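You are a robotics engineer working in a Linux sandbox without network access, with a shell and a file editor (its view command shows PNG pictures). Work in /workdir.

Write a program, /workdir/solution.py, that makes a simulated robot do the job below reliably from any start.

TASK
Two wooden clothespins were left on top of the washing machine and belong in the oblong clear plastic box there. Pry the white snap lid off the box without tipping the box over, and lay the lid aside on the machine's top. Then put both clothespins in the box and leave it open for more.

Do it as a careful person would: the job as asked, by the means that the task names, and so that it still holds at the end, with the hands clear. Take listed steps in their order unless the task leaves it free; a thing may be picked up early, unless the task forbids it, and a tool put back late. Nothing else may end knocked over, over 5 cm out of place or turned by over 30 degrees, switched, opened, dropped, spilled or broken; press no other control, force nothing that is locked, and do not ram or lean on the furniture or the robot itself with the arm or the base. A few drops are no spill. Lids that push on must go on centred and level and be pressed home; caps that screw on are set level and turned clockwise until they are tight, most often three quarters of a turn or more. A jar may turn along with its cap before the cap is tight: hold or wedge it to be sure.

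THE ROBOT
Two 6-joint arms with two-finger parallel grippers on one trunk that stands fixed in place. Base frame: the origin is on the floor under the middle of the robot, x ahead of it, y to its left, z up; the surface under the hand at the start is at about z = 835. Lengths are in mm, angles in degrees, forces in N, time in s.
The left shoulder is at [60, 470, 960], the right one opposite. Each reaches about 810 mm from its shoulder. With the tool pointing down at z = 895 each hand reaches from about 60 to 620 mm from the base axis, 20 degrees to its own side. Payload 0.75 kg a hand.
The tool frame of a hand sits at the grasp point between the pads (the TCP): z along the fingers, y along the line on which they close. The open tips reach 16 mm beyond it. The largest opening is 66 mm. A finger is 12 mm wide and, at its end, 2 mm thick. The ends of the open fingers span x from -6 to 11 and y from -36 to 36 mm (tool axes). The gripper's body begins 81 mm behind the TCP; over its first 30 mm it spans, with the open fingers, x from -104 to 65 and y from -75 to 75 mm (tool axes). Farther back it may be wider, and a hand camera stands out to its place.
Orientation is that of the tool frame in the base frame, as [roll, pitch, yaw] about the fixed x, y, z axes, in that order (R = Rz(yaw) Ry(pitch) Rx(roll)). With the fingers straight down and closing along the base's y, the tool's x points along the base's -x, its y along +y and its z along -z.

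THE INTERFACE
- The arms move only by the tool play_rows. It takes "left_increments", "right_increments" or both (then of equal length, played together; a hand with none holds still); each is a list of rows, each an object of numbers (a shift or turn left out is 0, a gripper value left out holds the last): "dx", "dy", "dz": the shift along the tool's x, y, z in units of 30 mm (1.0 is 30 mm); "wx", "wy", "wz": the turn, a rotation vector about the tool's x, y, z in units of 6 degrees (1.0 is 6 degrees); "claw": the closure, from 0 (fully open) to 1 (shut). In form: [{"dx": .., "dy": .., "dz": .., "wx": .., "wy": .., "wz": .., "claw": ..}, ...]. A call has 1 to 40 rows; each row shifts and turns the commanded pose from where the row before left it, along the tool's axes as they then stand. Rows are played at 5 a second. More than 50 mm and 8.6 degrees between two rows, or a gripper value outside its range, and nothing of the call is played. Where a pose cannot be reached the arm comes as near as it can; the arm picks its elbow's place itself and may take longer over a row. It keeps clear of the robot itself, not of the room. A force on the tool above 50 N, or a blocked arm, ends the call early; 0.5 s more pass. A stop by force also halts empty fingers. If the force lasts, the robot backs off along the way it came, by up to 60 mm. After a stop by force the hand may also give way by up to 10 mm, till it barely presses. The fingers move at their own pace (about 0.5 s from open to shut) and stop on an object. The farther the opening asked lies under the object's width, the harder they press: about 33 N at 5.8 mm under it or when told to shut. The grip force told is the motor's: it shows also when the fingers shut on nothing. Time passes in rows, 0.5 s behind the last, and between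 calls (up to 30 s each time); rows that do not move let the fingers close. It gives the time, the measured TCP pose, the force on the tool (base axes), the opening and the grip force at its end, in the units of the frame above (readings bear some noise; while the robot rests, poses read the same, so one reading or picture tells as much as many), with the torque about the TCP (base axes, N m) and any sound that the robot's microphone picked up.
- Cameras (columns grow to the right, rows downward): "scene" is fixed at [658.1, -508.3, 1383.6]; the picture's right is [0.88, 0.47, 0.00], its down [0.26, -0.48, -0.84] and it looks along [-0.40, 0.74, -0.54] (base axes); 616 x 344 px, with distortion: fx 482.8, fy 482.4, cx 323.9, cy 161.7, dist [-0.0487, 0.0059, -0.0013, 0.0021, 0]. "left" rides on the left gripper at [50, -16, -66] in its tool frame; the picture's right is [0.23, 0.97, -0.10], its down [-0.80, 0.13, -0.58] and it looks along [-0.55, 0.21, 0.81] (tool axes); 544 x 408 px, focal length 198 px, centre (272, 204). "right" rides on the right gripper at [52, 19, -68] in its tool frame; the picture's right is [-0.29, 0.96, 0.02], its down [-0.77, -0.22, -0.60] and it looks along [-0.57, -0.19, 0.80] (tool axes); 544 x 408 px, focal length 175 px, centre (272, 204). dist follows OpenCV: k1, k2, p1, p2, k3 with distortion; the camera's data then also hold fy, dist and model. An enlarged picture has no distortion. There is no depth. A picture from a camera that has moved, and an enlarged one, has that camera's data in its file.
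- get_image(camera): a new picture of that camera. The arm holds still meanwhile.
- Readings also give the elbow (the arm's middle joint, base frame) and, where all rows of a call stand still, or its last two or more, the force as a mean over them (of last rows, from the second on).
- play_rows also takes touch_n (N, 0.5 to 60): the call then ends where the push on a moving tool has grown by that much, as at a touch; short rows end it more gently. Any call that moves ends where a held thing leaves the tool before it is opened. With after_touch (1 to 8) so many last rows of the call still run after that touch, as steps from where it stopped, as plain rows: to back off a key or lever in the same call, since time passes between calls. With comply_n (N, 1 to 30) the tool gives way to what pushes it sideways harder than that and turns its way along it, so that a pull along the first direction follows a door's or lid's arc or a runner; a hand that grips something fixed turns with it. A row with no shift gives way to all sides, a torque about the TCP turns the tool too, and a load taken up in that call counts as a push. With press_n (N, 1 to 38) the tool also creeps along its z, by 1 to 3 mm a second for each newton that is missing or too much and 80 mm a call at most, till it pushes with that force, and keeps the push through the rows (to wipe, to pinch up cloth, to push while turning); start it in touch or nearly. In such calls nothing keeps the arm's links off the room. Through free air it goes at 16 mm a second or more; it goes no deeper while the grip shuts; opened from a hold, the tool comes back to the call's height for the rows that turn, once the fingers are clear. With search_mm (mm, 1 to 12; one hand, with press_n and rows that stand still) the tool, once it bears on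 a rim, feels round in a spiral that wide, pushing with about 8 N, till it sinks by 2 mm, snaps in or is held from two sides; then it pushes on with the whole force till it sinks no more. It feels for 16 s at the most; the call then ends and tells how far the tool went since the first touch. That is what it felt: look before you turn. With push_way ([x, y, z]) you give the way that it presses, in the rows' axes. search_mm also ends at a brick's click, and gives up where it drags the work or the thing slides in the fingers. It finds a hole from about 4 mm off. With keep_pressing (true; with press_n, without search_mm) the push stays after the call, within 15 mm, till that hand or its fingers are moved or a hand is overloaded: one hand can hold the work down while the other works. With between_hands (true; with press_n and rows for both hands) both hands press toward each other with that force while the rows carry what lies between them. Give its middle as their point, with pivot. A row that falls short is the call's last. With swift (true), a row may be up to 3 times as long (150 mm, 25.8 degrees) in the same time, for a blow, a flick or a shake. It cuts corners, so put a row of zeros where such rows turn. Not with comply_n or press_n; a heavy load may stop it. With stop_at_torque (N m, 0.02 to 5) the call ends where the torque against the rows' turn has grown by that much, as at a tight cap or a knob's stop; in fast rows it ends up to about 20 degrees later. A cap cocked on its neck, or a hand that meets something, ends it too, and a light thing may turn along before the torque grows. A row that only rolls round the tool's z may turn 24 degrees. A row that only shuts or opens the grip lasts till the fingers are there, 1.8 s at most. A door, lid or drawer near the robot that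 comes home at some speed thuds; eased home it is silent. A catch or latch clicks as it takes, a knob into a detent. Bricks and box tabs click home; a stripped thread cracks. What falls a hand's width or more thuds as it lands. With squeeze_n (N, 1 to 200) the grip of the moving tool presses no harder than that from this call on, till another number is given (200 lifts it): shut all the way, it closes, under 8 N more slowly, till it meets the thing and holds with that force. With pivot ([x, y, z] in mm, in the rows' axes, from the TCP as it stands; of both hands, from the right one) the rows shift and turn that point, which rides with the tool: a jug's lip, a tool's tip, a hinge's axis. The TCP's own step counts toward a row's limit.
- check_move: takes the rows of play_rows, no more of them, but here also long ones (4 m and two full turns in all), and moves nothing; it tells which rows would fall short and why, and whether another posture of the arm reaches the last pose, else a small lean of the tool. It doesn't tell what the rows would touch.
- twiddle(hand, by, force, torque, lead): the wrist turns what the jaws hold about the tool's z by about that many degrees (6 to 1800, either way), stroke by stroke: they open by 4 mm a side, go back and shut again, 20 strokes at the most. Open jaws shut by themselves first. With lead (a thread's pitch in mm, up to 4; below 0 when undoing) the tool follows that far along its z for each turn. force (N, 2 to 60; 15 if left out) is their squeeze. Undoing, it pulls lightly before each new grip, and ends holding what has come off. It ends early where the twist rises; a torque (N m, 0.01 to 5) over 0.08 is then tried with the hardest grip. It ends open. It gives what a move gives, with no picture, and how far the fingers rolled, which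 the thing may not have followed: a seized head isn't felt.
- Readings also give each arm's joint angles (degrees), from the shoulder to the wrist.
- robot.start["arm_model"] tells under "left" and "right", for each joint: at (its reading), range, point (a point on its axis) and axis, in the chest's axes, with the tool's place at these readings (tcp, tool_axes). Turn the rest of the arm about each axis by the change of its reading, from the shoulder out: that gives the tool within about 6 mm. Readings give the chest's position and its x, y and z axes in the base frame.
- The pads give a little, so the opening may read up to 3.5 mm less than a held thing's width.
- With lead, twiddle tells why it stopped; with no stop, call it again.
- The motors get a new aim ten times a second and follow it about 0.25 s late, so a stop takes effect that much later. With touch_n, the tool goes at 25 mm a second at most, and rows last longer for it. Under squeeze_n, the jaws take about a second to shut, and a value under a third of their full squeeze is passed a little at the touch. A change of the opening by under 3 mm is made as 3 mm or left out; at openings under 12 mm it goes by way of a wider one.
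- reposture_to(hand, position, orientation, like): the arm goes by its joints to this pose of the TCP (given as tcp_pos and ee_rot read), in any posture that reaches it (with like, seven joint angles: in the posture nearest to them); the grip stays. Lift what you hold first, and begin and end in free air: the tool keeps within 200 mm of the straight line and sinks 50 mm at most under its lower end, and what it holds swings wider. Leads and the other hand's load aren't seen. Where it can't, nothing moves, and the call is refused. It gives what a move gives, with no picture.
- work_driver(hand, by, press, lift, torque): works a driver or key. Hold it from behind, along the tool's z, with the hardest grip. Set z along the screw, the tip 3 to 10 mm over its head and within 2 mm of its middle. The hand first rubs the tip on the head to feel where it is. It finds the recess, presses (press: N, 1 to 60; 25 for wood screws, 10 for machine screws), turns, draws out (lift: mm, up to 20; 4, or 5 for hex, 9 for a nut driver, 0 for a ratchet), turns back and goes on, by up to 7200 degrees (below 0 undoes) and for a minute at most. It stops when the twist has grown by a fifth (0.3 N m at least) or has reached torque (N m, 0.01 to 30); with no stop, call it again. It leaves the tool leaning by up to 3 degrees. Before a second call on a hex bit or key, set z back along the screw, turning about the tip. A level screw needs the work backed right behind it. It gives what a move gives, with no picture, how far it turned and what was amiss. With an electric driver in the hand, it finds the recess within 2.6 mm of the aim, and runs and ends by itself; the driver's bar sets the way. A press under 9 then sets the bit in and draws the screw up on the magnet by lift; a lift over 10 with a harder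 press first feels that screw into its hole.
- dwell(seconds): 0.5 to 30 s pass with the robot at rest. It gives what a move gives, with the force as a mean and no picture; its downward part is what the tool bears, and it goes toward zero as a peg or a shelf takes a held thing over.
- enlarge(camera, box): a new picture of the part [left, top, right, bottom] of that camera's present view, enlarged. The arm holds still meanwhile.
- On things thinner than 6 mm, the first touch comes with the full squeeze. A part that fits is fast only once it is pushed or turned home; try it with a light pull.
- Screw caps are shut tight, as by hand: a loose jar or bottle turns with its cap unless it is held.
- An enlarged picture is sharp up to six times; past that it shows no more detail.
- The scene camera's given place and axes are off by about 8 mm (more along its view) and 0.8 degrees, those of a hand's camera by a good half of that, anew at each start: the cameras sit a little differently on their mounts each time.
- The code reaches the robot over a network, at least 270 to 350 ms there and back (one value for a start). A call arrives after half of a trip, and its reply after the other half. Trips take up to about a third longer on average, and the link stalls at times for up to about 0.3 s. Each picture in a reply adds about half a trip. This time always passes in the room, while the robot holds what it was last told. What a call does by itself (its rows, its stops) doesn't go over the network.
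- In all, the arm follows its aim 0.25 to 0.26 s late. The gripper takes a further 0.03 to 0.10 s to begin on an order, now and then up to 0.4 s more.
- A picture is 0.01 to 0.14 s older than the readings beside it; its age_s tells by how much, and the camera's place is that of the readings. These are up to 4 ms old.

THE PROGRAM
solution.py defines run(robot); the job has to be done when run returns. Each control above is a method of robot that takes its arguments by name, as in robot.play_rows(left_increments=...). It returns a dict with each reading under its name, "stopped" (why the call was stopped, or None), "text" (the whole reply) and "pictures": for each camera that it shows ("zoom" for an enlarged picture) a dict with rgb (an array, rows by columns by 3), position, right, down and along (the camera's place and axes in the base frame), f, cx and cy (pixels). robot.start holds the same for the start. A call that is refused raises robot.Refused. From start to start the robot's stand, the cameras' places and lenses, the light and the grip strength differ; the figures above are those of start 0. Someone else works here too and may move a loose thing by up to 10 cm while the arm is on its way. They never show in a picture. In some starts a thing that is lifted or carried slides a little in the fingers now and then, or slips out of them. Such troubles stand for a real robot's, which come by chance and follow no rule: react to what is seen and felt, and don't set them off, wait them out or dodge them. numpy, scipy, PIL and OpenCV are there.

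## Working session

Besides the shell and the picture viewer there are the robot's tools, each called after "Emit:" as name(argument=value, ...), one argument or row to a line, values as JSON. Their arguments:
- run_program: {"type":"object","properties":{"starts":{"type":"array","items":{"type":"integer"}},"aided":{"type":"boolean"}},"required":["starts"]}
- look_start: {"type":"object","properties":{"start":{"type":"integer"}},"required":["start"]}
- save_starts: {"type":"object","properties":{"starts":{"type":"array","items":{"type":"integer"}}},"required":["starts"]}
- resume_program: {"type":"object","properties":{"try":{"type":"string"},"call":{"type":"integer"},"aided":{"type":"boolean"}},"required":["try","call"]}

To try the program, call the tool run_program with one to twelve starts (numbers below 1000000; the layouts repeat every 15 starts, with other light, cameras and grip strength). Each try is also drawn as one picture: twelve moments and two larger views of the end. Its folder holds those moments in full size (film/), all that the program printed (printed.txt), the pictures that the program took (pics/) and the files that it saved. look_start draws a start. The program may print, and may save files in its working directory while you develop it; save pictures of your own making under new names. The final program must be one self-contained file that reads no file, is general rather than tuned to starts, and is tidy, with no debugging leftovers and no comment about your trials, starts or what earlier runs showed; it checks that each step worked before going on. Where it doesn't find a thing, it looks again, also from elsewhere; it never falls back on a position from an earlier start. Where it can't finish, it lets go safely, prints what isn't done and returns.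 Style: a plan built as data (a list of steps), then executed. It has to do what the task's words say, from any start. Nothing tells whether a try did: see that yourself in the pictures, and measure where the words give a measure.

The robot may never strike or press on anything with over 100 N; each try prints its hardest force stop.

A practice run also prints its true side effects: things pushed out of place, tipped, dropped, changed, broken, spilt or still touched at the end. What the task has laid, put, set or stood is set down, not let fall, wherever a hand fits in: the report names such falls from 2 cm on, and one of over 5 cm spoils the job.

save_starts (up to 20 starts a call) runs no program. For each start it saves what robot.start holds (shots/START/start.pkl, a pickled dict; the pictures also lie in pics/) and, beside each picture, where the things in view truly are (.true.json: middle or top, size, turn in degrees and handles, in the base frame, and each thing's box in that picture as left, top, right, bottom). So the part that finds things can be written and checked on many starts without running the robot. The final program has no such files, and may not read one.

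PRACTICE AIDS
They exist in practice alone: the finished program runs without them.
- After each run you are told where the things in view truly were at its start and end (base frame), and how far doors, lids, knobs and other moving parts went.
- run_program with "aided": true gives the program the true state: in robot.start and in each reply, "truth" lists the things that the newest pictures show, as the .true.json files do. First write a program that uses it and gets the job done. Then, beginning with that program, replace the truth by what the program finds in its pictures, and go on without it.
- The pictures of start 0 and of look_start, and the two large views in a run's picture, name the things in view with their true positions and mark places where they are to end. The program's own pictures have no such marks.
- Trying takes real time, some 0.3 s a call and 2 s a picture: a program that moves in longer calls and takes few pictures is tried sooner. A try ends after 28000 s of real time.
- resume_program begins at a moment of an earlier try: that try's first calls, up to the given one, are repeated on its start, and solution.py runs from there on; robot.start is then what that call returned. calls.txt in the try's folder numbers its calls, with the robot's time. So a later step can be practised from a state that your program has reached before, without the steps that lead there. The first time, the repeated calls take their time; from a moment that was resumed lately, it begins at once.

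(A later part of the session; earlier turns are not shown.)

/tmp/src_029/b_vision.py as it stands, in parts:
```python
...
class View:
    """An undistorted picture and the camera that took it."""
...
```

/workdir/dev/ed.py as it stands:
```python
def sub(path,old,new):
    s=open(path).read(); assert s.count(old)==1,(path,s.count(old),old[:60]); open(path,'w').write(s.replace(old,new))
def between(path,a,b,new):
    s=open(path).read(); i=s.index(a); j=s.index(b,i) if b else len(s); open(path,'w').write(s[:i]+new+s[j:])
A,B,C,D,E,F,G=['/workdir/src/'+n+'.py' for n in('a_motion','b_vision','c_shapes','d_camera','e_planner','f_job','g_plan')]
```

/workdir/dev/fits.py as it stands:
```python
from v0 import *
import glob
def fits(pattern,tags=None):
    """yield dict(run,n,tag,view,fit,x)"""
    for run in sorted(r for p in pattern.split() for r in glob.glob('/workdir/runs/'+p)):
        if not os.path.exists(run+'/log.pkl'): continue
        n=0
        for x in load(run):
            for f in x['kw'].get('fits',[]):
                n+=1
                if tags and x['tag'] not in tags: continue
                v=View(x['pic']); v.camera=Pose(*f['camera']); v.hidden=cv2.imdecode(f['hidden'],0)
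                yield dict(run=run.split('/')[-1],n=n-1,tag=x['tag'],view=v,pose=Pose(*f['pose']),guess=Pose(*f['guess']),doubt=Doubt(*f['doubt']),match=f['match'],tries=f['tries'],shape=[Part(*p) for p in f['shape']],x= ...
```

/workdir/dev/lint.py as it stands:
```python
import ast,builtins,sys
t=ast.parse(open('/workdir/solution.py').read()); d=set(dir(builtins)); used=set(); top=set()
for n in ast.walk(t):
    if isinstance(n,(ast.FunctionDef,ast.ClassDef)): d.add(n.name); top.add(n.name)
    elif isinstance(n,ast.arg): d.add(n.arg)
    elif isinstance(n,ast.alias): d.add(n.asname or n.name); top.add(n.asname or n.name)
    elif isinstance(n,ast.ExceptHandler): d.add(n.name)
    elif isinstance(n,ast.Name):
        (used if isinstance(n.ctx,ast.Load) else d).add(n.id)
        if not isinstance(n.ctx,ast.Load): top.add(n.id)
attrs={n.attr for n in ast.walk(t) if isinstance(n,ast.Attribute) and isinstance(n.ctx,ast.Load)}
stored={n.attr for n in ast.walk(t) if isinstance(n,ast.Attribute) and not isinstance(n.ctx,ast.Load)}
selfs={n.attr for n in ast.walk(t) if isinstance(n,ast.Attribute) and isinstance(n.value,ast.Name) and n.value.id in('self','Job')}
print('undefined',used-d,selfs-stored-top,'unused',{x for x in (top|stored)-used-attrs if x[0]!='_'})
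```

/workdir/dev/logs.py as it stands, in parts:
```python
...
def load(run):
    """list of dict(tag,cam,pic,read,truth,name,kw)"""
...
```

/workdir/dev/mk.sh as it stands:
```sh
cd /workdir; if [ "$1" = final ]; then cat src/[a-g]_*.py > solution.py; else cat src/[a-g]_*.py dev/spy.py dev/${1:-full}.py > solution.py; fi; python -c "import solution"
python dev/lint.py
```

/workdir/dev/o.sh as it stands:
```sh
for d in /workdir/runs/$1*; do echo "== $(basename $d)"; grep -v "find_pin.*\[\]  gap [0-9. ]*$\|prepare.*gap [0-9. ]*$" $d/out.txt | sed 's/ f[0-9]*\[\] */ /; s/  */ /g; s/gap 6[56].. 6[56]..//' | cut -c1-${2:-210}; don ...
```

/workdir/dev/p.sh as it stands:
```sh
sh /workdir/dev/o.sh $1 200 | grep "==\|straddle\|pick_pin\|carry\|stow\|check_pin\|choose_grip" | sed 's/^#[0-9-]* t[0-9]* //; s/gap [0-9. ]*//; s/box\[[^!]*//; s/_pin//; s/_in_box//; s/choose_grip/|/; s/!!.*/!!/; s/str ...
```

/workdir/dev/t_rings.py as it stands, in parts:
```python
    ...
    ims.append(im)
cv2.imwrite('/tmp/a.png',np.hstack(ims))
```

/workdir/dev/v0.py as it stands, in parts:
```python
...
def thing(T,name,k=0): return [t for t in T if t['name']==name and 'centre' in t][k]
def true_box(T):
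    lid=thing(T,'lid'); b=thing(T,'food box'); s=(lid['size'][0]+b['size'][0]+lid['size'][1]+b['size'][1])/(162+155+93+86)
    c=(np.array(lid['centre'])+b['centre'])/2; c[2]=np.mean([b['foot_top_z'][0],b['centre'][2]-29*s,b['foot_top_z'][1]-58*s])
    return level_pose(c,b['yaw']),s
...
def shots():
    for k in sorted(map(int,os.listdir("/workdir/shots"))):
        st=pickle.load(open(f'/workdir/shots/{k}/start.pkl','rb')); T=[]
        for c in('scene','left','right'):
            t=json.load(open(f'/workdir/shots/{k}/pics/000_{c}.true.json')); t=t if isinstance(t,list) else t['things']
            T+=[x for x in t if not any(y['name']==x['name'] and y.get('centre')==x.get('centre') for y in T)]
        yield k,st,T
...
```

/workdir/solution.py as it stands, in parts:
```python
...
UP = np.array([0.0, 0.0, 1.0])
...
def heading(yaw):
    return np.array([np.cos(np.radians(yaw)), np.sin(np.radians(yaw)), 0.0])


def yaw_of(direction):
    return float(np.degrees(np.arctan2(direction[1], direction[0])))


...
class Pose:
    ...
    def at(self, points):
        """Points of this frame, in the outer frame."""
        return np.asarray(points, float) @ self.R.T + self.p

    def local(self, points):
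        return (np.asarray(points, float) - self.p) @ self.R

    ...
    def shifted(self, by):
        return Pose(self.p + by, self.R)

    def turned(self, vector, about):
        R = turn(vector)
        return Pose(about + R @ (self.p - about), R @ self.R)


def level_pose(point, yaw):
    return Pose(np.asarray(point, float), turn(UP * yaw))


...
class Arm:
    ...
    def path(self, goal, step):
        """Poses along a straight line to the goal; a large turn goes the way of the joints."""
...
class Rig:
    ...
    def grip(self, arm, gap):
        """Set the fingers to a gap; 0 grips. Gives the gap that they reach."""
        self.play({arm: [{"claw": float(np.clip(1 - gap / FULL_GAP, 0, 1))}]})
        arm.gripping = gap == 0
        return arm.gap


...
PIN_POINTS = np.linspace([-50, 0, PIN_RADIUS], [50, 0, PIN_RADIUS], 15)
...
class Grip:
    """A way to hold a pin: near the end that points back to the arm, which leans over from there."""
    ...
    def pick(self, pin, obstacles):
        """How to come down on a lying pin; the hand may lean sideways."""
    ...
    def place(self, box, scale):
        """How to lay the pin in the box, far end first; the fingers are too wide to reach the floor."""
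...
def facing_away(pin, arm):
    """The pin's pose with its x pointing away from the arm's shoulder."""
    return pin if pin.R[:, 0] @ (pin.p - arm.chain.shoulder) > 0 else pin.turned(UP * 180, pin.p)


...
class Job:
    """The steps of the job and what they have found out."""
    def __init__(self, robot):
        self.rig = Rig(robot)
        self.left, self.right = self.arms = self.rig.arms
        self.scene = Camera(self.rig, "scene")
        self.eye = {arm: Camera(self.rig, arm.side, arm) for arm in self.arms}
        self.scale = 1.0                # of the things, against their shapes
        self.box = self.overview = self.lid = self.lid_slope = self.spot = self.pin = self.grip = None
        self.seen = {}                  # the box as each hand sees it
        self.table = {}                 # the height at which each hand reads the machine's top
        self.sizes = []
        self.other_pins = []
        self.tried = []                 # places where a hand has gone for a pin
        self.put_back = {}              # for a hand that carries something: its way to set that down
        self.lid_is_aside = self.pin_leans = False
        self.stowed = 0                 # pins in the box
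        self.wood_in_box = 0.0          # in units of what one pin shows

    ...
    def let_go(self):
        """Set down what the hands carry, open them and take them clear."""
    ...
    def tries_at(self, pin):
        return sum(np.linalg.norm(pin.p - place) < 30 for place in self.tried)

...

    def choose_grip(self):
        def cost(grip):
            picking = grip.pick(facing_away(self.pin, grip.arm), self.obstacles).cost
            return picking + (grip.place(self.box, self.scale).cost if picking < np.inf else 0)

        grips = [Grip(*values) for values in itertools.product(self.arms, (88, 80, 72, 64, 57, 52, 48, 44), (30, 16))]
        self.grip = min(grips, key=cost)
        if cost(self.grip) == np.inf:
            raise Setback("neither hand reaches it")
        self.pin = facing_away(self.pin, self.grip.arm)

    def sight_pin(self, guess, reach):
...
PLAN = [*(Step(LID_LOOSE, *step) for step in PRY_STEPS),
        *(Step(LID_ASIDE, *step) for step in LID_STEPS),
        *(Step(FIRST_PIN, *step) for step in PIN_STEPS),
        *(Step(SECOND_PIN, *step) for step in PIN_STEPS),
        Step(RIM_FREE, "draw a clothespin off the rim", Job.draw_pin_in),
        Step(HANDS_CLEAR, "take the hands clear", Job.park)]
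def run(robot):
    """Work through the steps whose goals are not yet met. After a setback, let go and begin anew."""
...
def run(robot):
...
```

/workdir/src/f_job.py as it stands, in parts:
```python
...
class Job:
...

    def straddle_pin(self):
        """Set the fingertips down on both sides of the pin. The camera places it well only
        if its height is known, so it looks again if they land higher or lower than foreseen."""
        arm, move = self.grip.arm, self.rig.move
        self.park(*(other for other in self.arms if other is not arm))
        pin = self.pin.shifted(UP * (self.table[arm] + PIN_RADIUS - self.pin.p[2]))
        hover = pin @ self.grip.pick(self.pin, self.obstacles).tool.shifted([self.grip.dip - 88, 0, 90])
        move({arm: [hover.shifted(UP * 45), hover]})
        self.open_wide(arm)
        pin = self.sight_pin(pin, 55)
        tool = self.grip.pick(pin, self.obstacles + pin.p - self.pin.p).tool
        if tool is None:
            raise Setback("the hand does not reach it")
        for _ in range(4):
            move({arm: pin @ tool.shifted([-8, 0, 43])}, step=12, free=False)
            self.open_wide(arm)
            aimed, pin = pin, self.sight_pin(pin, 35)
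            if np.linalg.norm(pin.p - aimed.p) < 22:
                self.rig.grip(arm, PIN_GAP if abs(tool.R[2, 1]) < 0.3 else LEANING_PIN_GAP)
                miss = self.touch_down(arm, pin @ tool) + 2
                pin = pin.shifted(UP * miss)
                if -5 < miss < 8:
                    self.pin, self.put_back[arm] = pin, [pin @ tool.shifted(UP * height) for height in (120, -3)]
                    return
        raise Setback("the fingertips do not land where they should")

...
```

```bash
cd /workdir; sh dev/p.sh 030; sh dev/o.sh 030_start108 200 | grep pick_pin; sed -i "s/'stow_pin'):/'carry_pin'):/;" dev/slip.py; grep -n "carry_pin" dev/slip.py | cut -c1-100; sh dev/mk.sh slip
```

```text
== 030_start108 | right 88 30 0 7 f16[104, 106] =0.16 pick overh=23.0 carry f18[0.58, 0.68] stow check wood_=0.92 | right 72 30 1 6 f22[107, 108] =3.0 pick overh=25.0 !! | right 80 30 1 5 f26[106, 106] =2.62 pick !! | right 80 30 4 5 f30[105, 105] =2.02 pick overh=22.0 carry f32[0.66, 0.62] stow check wood_=1.0 
== 030_start119 | left 48 30 0 15 f14[109] !! | left 48 30 0 15 f17[111, 114] =-0.87 pick overh=25.0 carry f19[0.59, 0.54] stow check wood_=0.79 | left 48 30 0 15 f23[87, 86, 99] =-10.0 =-2.2 pick overh=16.0 carry f26[0.59, 0.54] stow check wood_=1.11 
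== 030_start124 | left 72 30 0 7 f14[103, 102] =-2.29 pick overh=22.0 carry f16[0.7, 0.64] stow check wood_=0.96 | left 72 30 0 7 f20[97, 97] =-5.0 pick overh=20.0 carry f22[0.71, 0.66] stow check wood_=1.67 
== 030_start125 | left 52 30 0 12 f14[117, 52, 126, 108] =7.0 =-1.8 pick overh=22.0 carry f18[0.65, 0.61] stow check wood_=1.16 | left 52 30 0 12 f22[116, 128, 110] =9.0 =-2.4 pick overh=19.0 carry f25[0.65, 0.55] stow check wood_=1.91 
#59-62 t128 pick_pin overh=23.0 gap 66.0 12.5 box[430,-174,885]y84t0 pin[466,-31,975]y84t2 pin[584,-25,862]y179t0 
#89-92 t183 pick_pin overh=25.0 gap 66.0 0.0 box[431,-172,885]y83t0 pin[433,-173,866]y85t0 pin[553,-25,862]y177t0 !! a move ended early (stopped in row 6 (right hand): the held thing left the tool; th
#113-113 t217 pick_pin gap 66.0 0.0 box[431,-172,885]y83t0 pin[433,-173,866]y85t0 pin[533,26,862]y173t0 !! the fingers do not hold the clothespin
#134-137 t258 pick_pin overh=22.0 gap 66.0 12.5 box[431,-172,885]y83t0 pin[433,-173,866]y85t0 pin[514,9,967]y176t23 
5:    if _n[tag]==1 and tag in('lay_lid_aside','carry_pin'):
undefined set() set() unused {'time'}
```

Emit:
run_program(
  starts=[0,16,19,5],
  aided=true,
)

```text
start 0: the program ran to its end; ended at 308 s after 141 calls; force stops 0; side effects: none; picture: runs/031_start0/film.png
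truly, at the start (base frame, mm): food box middle [416.0, -8.0, 877.0], turned 96.0 degrees; wooden clothespin middle [438.0, 168.0, 854.0], turned 96.0 degrees; wooden clothespin middle [534.0, 173.0, 854.0], turned -161.0 degrees; lid middle [416.0, -8.0, 906.0], turned 96.0 degrees; washing machine program dial middle [290.0, 4.0, 773.0], turned to -0.0 degrees (shut 0.0, open 315.0); washing machine power button middle [314.0, -149.0, 757.0], slid to -0.0 (shut 0.0, open 2.0); washing machine soap drawer middle [362.0, 193.0, 766.0], slid to 0.0 (shut 0.0, open 200.0); washing machine start button middle [325.0, -254.0, 757.0], slid to -0.0 (shut 0.0, open 2.0)
truly, at the end (base frame, mm): food box middle [407.0, -5.0, 877.0], turned 103.0 degrees; wooden clothespin middle [412.0, 0.0, 858.0], turned 114.0 degrees; food box top [407.0, -5.0, 851.0], turned 103.0 degrees; wooden clothespin middle [384.0, -13.0, 858.0], turned 105.0 degrees; washing machine start button middle [325.0, -254.0, 757.0], slid to -0.0 (shut 0.0, open 2.0); washing machine soap drawer middle [362.0, 193.0, 766.0], slid to 0.0 (shut 0.0, open 200.0); washing machine power button middle [314.0, -149.0, 757.0], slid to -0.0 (shut 0.0, open 2.0); washing machine program dial middle [290.0, 4.0, 773.0], turned to -0.0 degrees (shut 0.0, open 315.0); lid middle [555.0, -92.0, 865.0], turned 95.0 degrees
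truly, parts that move: washing machine program dial turns from 0 (shut) to 315 (open) degrees: -0 at the start, -0 to -0 on the way, -0 at the end; washing machine power button slides from 0 (shut) to 2 (open) mm: -0 at the start, -0 to -0 on the way, -0 at the end; washing machine soap drawer slides from 0 (shut) to 200 (open) mm: 0 at the start, 0 to 0 on the way, 0 at the end; washing machine start button slides from 0 (shut) to 2 (open) mm: -0 at the start, -0 to -0 on the way, -0 at the end; tumble dryer start button slides from 0 (shut) to 2 (open) mm: -0 at the start, -0 to -0 on the way, -0 at the end; hot tap turns from 0 (shut) to 85 (open) degrees: 0 at the start, 0 to 0 on the way, 0 at the end
Could not lay the lid aside: the fingers do not hold the tab.
Could not carry the clothespin over the box: the fingers do not hold the clothespin.
Done: the lid lies aside and both clothespins are in the box.

start 16: the program ran to its end; ended at 313 s after 140 calls; force stops 0; side effects: none; picture: runs/031_start16/film.png
truly, at the start (base frame, mm): food box middle [438.0, -64.0, 872.0], turned 93.0 degrees; wooden clothespin middle [470.0, 110.0, 850.0], turned 93.0 degrees; wooden clothespin middle [559.0, 108.0, 850.0], turned -176.0 degrees; lid middle [438.0, -64.0, 900.0], turned 93.0 degrees; washing machine power button middle [329.0, -199.0, 753.0], slid to -0.0 (shut 0.0, open 2.0); washing machine program dial middle [313.0, -45.0, 769.0], turned to -0.0 degrees (shut 0.0, open 315.0); washing machine soap drawer middle [395.0, 140.0, 762.0], slid to 0.0 (shut 0.0, open 200.0); washing machine start button middle [334.0, -304.0, 753.0], slid to -0.0 (shut 0.0, open 2.0); tumble dryer start button middle [283.0, 324.0, 753.0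], slid to -0.0 (shut 0.0, open 2.0)
truly, at the end (base frame, mm): food box middle [438.0, -71.0, 872.0], turned 93.0 degrees; wooden clothespin middle [439.0, -88.0, 853.0], turned -87.0 degrees; food box top [438.0, -71.0, 847.0], turned 93.0 degrees; wooden clothespin middle [440.0, -79.0, 866.0], turned 91.0 degrees; washing machine power button middle [329.0, -199.0, 753.0], slid to -0.0 (shut 0.0, open 2.0); washing machine start button middle [334.0, -304.0, 753.0], slid to -0.0 (shut 0.0, open 2.0); washing machine soap drawer middle [395.0, 140.0, 762.0], slid to 0.0 (shut 0.0, open 200.0); washing machine program dial middle [313.0, -45.0, 769.0], turned to -0.0 degrees (shut 0.0, open 315.0); lid middle [557.0, -145.0, 860.0], turned 95.0 degrees
truly, parts that move: washing machine power button slides from 0 (shut) to 2 (open) mm: -0 at the start, -0 to -0 on the way, -0 at the end; washing machine program dial turns from 0 (shut) to 315 (open) degrees: -0 at the start, -0 to -0 on the way, -0 at the end; washing machine soap drawer slides from 0 (shut) to 200 (open) mm: 0 at the start, 0 to 0 on the way, 0 at the end; washing machine start button slides from 0 (shut) to 2 (open) mm: -0 at the start, -0 to -0 on the way, -0 at the end; tumble dryer start button slides from 0 (shut) to 2 (open) mm: -0 at the start, -0 to -0 on the way, -0 at the end; hot tap turns from 0 (shut) to 85 (open) degrees: 0 at the start, 0 to 0 on the way, 0 at the end
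Could not lay the lid aside: the fingers do not hold the tab.
Could not carry the clothespin over the box: the fingers do not hold the clothespin.
Done: the lid lies aside and both clothespins are in the box.

start 19: the program crashed; ended at 125 s after 53 calls; force stops 0; side effects: clothespin is still touched; picture: runs/031_start19/film.png
truly, at the start (base frame, mm): food box middle [402.0, -52.0, 873.0], turned 85.0 degrees; wooden clothespin middle [458.0, 116.0, 851.0], turned 85.0 degrees; wooden clothespin middle [538.0, 118.0, 851.0], turned 178.0 degrees; lid middle [402.0, -52.0, 900.0], turned 85.0 degrees; washing machine program dial middle [281.0, -15.0, 771.0], turned to -0.0 degrees (shut 0.0, open 315.0); washing machine power button middle [274.0, -170.0, 755.0], slid to -0.0 (shut 0.0, open 2.0); washing machine soap drawer middle [389.0, 156.0, 764.0], slid to 0.0 (shut 0.0, open 200.0); washing machine start button middle [264.0, -275.0, 755.0], slid to -0.0 (shut 0.0, open 2.0)
truly, at the end (base frame, mm): 
truly, parts that move: washing machine program dial turns from 0 (shut) to 315 (open) degrees: -0 at the start, -0 to -0 on the way, -0 at the end; washing machine power button slides from 0 (shut) to 2 (open) mm: -0 at the start, -0 to -0 on the way, -0 at the end; washing machine soap drawer slides from 0 (shut) to 200 (open) mm: 0 at the start, 0 to 0 on the way, 0 at the end; washing machine start button slides from 0 (shut) to 2 (open) mm: -0 at the start, -0 to -0 on the way, -0 at the end
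Could not lay the lid aside: the fingers do not hold the tab.
Traceback (most recent call last):
  File "solution.py", line 1475, in run
    try: _run(r)
         ~~~~^^^
  File "solution.py", line 1393, in run
    step.action(job)
    ~~~~~~~~~~~^^^^^
  File "solution.py", line 1464, in act
    try: step.action(job)
         ~~~~~~~~~~~^^^^^
  File "solution.py", line 1275, in carry_pin
    self.rig.move({arm: self.over_box(box, self.place_in(box), height)}, step=14)
    ~~~~~~~~~~~~~^^^^^^^^^^^^^^^^^^^^^^^^^^^^^^^^^^^^^^^^^^^^^^^^^^^^^^^^^^^^^^^^
  File "solution.py", line 1444, in move
    y=round(SPY.thing('food box')['centre'][0]); lid,pin=CASES[min(CASES,key=lambda c:abs(c-y))]
            ~~~~~~~~~^^^^^^^^^^^^
  File "solution.py", line 1420, in thing
    def thing(s,name,k=0): return [t for t in s.truth if t['name']==name and 'centre' in t][k]
                                  ~~~~~~~~~~~~~~~~~~~~~~~~~~~~~~~~~~~~~~~~~~~~~~~~~~~~~~~~~^^^
IndexError: list index out of range

start 5: the program ran to its end; ended at 385 s after 188 calls; force stops 0; side effects: none; picture: runs/031_start5/film.png
truly, at the start (base frame, mm): food box middle [466.0, -48.0, 873.0], turned 91.0 degrees; wooden clothespin middle [502.0, 125.0, 851.0], turned 91.0 degrees; wooden clothespin middle [598.0, 135.0, 851.0], turned -159.0 degrees; lid middle [466.0, -48.0, 900.0], turned 91.0 degrees; washing machine program dial middle [341.0, -25.0, 771.0], turned to -0.0 degrees (shut 0.0, open 315.0); washing machine power button middle [352.0, -180.0, 755.0], slid to -0.0 (shut 0.0, open 2.0); washing machine soap drawer middle [429.0, 157.0, 764.0], slid to 0.0 (shut 0.0, open 200.0); washing machine start button middle [354.0, -285.0, 755.0], slid to -0.0 (shut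 0.0, open 2.0)
truly, at the end (base frame, mm): food box middle [464.0, -45.0, 873.0], turned 86.0 degrees; wooden clothespin middle [485.0, -55.0, 855.0], turned 82.0 degrees; food box top [464.0, -45.0, 849.0], turned 86.0 degrees; wooden clothespin middle [461.0, -43.0, 855.0], turned -94.0 degrees; washing machine start button middle [354.0, -285.0, 755.0], slid to -0.0 (shut 0.0, open 2.0); washing machine power button middle [352.0, -180.0, 755.0], slid to -0.0 (shut 0.0, open 2.0); washing machine soap drawer middle [429.0, 157.0, 764.0], slid to 0.0 (shut 0.0, open 200.0); washing machine program dial middle [341.0, -25.0, 771.0], turned to -0.0 degrees (shut 0.0, open 315.0); lid middle [551.0, -77.0, 862.0], turned 80.0 degrees
truly, parts that move: washing machine program dial turns from 0 (shut) to 315 (open) degrees: -0 at the start, -0 to -0 on the way, -0 at the end; washing machine power button slides from 0 (shut) to 2 (open) mm: -0 at the start, -0 to -0 on the way, -0 at the end; washing machine soap drawer slides from 0 (shut) to 200 (open) mm: 0 at the start, 0 to 0 on the way, 0 at the end; washing machine start button slides from 0 (shut) to 2 (open) mm: -0 at the start, -0 to -0 on the way, -0 at the end; tumble dryer start button slides from 0 (shut) to 2 (open) mm: -0 at the start, -0 to -0 on the way, -0 at the end; washing machine drum turns from 0 (shut) to 120 (open) degrees: -0 at the start, -0 to -0 on the way, -0 at the end
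Could not lay the lid aside: the fingers do not hold the tab.
Could not carry the clothespin over the box: the fingers do not hold the clothespin.
Could not set the fingers down around the clothespin: the hand's camera does not see it where it was.
Could not set the fingers down around the clothespin: the hand's camera does not see it where it was.
Could not set the fingers down around the clothespin: the hand's camera does not see it where it was.
Done: the lid lies aside and both clothespins are in the box.
```

```bash
cd /workdir; sh dev/mk.sh; sh dev/o.sh 031_start5 190 | tail -42 | head -32 | cut -d' ' -f3-; cd dev; cat > t_o.py <<'EOF'
from fits import *
ims=[]
L=[x for x in load('/workdir/runs/031_start5') if x['tag'] in('find_pin','straddle_pin') and x['name']=='enlarge']
print([(x['tag'][0],x['cam'][0]) for x in L])
for i,x in enumerate(L[3:15]):
    v=View(x['pic']); im=np.ascontiguousarray(v.rgb[:,:,::-1].astype(np.uint8))
    c,_=cv2.findContours((v.wood>0.3).astype(np.uint8),cv2.RETR_LIST,cv2.CHAIN_APPROX_NONE); cv2.drawContours(im,c,-1,(0,0,255),1)
    im=cv2.resize(im,(320,220),interpolation=cv2.INTER_AREA); cv2.putText(im,f"{i} {x['cam']}",(5,15),0,.5,(0,160,0),1); ims.append(im)
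cv2.imwrite('/tmp/a.png',np.vstack([np.hstack(ims[i:i+4]) for i in(0,4,8)]))
EOF
python t_o.py
```

```text
undefined set() set() unused {'time', 'thing'}
close_in f3[0.79, 0.71, 0.77, 0.72]  
hold_box [0.995, 0.992, 0.995] gap 65.9 45.7 box[467,-47,873]y92t0 lid[467,-47,901]y92t0 
pry f7[0.75] gap 65.9 45.7 ['pop'] box[469,-48,873]y92t0 lid[469,-48,905]y92t2 
retake_lid gap 65.9 45.7 
lift_lid f8[0.54, 0.79] box_s=1.0 slope=6.0 gap 65.9 45.7 box[463,-47,873]y92t0 lid[466,-60,939]y92t6 
lay_lid_aside gap 65.9 0.0 box[463,-47,873]y91t0 lid[551,-77,862]y80t0 !! the fingers do not hold the tab
retake_lid f10[0.86, 0.32, 0.87, 0.87, 0.56] gap 65.9 6.1 
find_open_box f15[0.87, 0.56] gap 65.9 6.1 
find_pin gap 65.9 6.1 
choose_grip left 52 30 0 12 gap 65.9 6.1 
straddle_pin f17[115, 126, 110] touch=8.0 touch=-2.3 gap 38.5 6.1 
pick_pin overh=20.0 gap 11.9 6.1 box[463,-47,873]y91t0 pin[502,125,851]y91t0 pin[596,128,962]y-161t3 
carry_pin gap 0.0 6.1 ['thud'] box[463,-47,873]y91t0 pin[499,123,851]y76t0 pin[569,67,851]y-140t0 !! the fingers do not hold the clothespin
find_open_box f20[0.88, 0.56] gap 6.8 6.1 
find_pin gap 6.8 6.1 
choose_grip right 52 30 32 11 gap 6.8 6.1 
straddle_pin f22[111, 91, 116] gap 6.8 65.9 box[463,-47,873]y91t0 pin[499,123,851]y76t0 pin[569,67,851]y-140t0 !! the hand's camera does not see it where it was
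find_open_box f25[0.87, 0.56] gap 6.8 65.9 
find_pin gap 6.8 65.9 
choose_grip right 52 30 32 11 gap 6.8 65.9 
straddle_pin f27[110, 90, 118] gap 6.8 65.9 box[463,-47,873]y91t0 pin[499,123,851]y76t0 pin[569,67,851]y-140t0 !! the hand's camera does not see it where it was
find_open_box f30[0.87, 0.55] gap 6.8 65.9 
find_pin gap 6.8 65.9 
choose_grip right 52 30 32 11 gap 6.8 65.9 
straddle_pin f32[110, 93, 118] gap 6.8 65.9 box[463,-47,873]y91t0 pin[499,123,851]y76t0 pin[569,67,851]y-140t0 !! the hand's camera does not see it where it was
find_open_box f35[0.87, 0.54, 0.51] gap 6.8 65.9 
find_pin gap 6.8 65.9 
choose_grip right 52 30 32 11 gap 6.8 65.9 
straddle_pin f38[110, 97] touch=5.0 gap 6.8 40.0 
pick_pin overh=48.0 gap 6.8 11.9 box[466,-44,873]y87t0 pin[499,123,851]y76t0 pin[546,40,954]y-141t7 
carry_pin f40[0.71, 0.66] gap 6.8 11.9 
stow_pin gap 6.8 65.9 box[464,-44,873]y86t0 pin[499,123,851]y76t0 pin[462,-41,855]y-94t0 
[('f', 's'), ('s', 'l'), ('s', 'l'), ('s', 'l'), ('f', 's'), ('s', 'r'), ('s', 'r'), ('s', 'r'), ('s', 'r'), ('f', 's'), ('s', 'r'), ('s', 'r'), ('s', 'r'), ('s', 'r'), ('f', 's'), ('s', 'r'), ('s', 'r'), ('s', 'r'), ('s', 'r'), ('f', 's'), ('s', 'r'), ('s', 'r'), ('f', 's'), ('f', 'l'), ('s', 'l'), ('s', 'l'), ('s', 'l')]
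```

View /tmp/a.png

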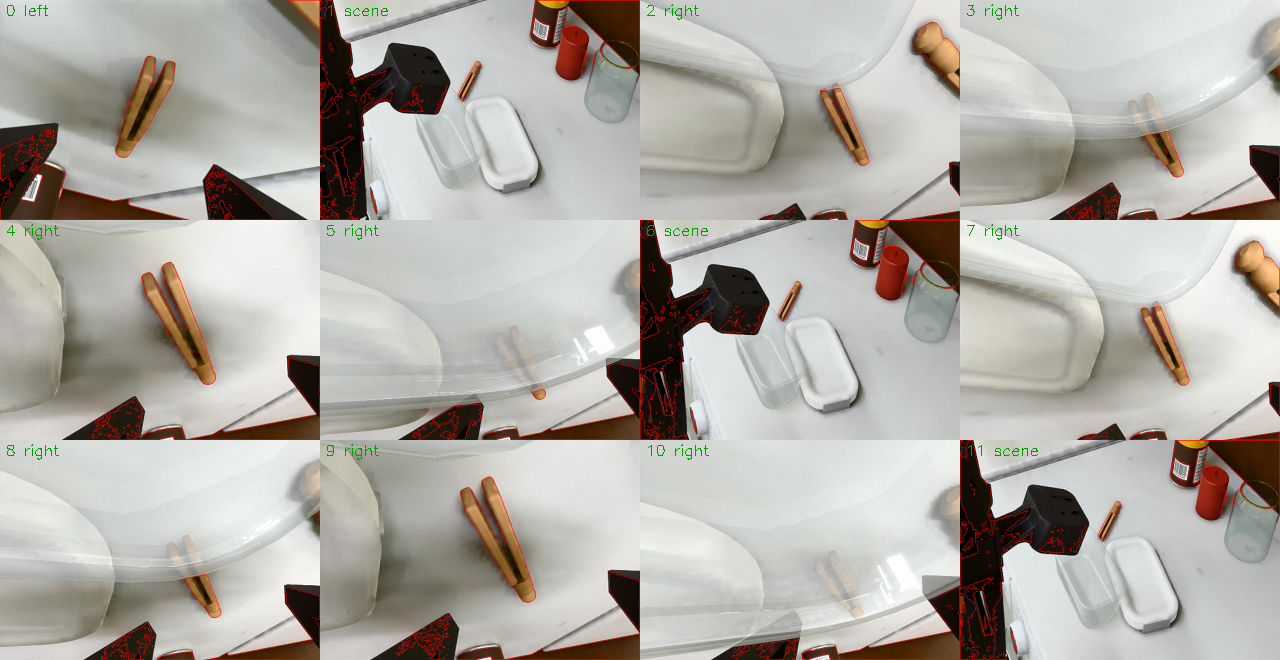

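```bash
cd /workdir/dev; cat > e8.py <<'EOF'
from ed import *
between(F,'''    def choose_grip(self):''','''        self.grip = min(grips''','''    def choose_grip(self):
        """A grip that has failed at this place counts as worse."""
        def cost(grip):
            picking = grip.pick(facing_away(self.pin, grip.arm), self.obstacles).cost
            placing = grip.place(self.box, self.scale).cost if picking < np.inf else 0
            return picking + placing + 5 * self.failed_grips.count((grip.arm, grip.dip))

        again = self.grip and self.tries_at(self.pin) > 1
        self.failed_grips = [*self.failed_grips, (self.grip.arm, self.grip.dip)] if again else []
        grips = [Grip(*values) for values in itertools.product(self.arms, (88, 80, 72, 64, 57, 52, 48, 44), (30, 16))]
''')
sub(F,'''        self.other_pins = []
''','''        self.other_pins, self.failed_grips = [], []
''')
EOF
python e8.py; cd ..; sh dev/mk.sh; cd dev; cat > t_mc.py <<'EOF'
import sys; sys.path.insert(0,'/workdir')
from v0 import shots,true_box,thing
from solution import *
import multiprocessing as mp
S=[s for s in shots() if s[0]<15]
def one(i):
    k,st,T=S[i]
    class R: start=st
    job=Job(R()); b,s=true_box(T); job.box=Pose(b.p,b.R); job.scale=s; job.lid=job.box@level_pose([-60,-122,-40],0)
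    pins=[level_pose(thing(T,'wooden clothespin',j)['centre'],thing(T,'wooden clothespin',j)['yaw']) for j in(0,1)]
    rng=np.random.default_rng(k); out=[]
    for n in range(24):
        p=pins[n%2]; p=p.turned(UP*rng.uniform(-25,25),p.p).shifted(heading(rng.uniform(0,360))*rng.uniform(40,100))
        pts=p.at(PIN_POINTS)
        if (np.abs(job.box.local(pts)[:,:2])<(90,55)).all(1).any() or (np.abs(job.lid.local(pts)[:,:2])<(92,58)).all(1).any() or job.box.local(p.p)[1]>80: continue
        job.pin=p; job.other_pins=[]
        try: job.choose_grip(); c=job.grip.pick(job.pin,job.obstacles).cost
        except Setback: c=99
        d=min(np.linalg.norm((p.p-a.chain.shoulder)[:2]) for a in job.arms)
        out.append((k,*p.p[:2],yaw_of(p.R[:,0])%180,d,c))
    return out
with mp.Pool(2) as pool: R=np.array(sum(pool.map(one,range(len(S))),[]))
print(len(R))
for lo,hi in((0,550),(550,600),(600,650),(650,700),(700,750),(750,900)):
    r=R[(R[:,4]>=lo)&(R[:,4]<hi)]; print(lo,hi,len(r),'inf',(r[:,5]==99).sum(),'>20',((r[:,5]>20)&(r[:,5]<99)).sum(),'>10',((r[:,5]>10)&(r[:,5]<=20)).sum())
print(R[R[:,5]==99][:,:5].astype(int).tolist())
EOF
time OMP_NUM_THREADS=1 python t_mc.py
```

```text
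undefined set() set() unused {'time', 'thing'}
327
0 550 104 inf 0 >20 0 >10 2
550 600 65 inf 0 >20 0 >10 0
600 650 83 inf 0 >20 3 >10 6
650 700 57 inf 0 >20 3 >10 6
700 750 15 inf 1 >20 0 >10 3
750 900 3 inf 0 >20 1 >10 0
[[12, 687, 75, 36, 740]]
real	0m48.512s
user	1m32.967s
sys	0m0.171s
```

```bash
cd /workdir/dev; cat > e9.py <<'EOF'
from ed import *
between(G,'''def run(robot):''',None,'''def run(robot):
    """Work through the steps whose goals are not yet met. If one goes wrong, let go and begin anew."""
    job, goals = Job(robot), [step.goal for step in PLAN]
    index, setbacks = 0, Counter()
    while index < len(PLAN) and setbacks[goals[index]] < goals[index].tries:
        step = PLAN[index]
        try:
            if not step.goal.met(job):
                step.action(job)
            index += 1
        except Exception as setback:
            print(f"Could not {step.text}: {setback}.")
            job.let_go()
            setbacks[step.goal] += 1
            index = 0
    undone = [goal.text for goal in dict.fromkeys(goals) if not goal.met(job)]
    if undone:
        print(f"Not done: {'; '.join(undone)}.")
    else:
        print("Done: the lid lies aside and both clothespins are in the open box.")
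''')
EOF
python e9.py; cd ..; sh dev/mk.sh final; awk 'length>120{print FILENAME": "FNR": "length}' solution.py; grep -n -i "truth\|open(\|pickle\|trial\|start [0-9]\|runs\b\|print(" solution.py; wc -l solution.py; cp -r src /tmp/src_f1
```

```text
undefined set() set() unused {'run'}
1018:            print("The lid was not heard to pop; a short lift will tell whether it is loose.")
1400:            print(f"Could not {step.text}: {setback}.")
1406:        print(f"Not done: {'; '.join(undone)}.")
1408:        print("Done: the lid lies aside and both clothespins are in the open box.")
1408 solution.py
```

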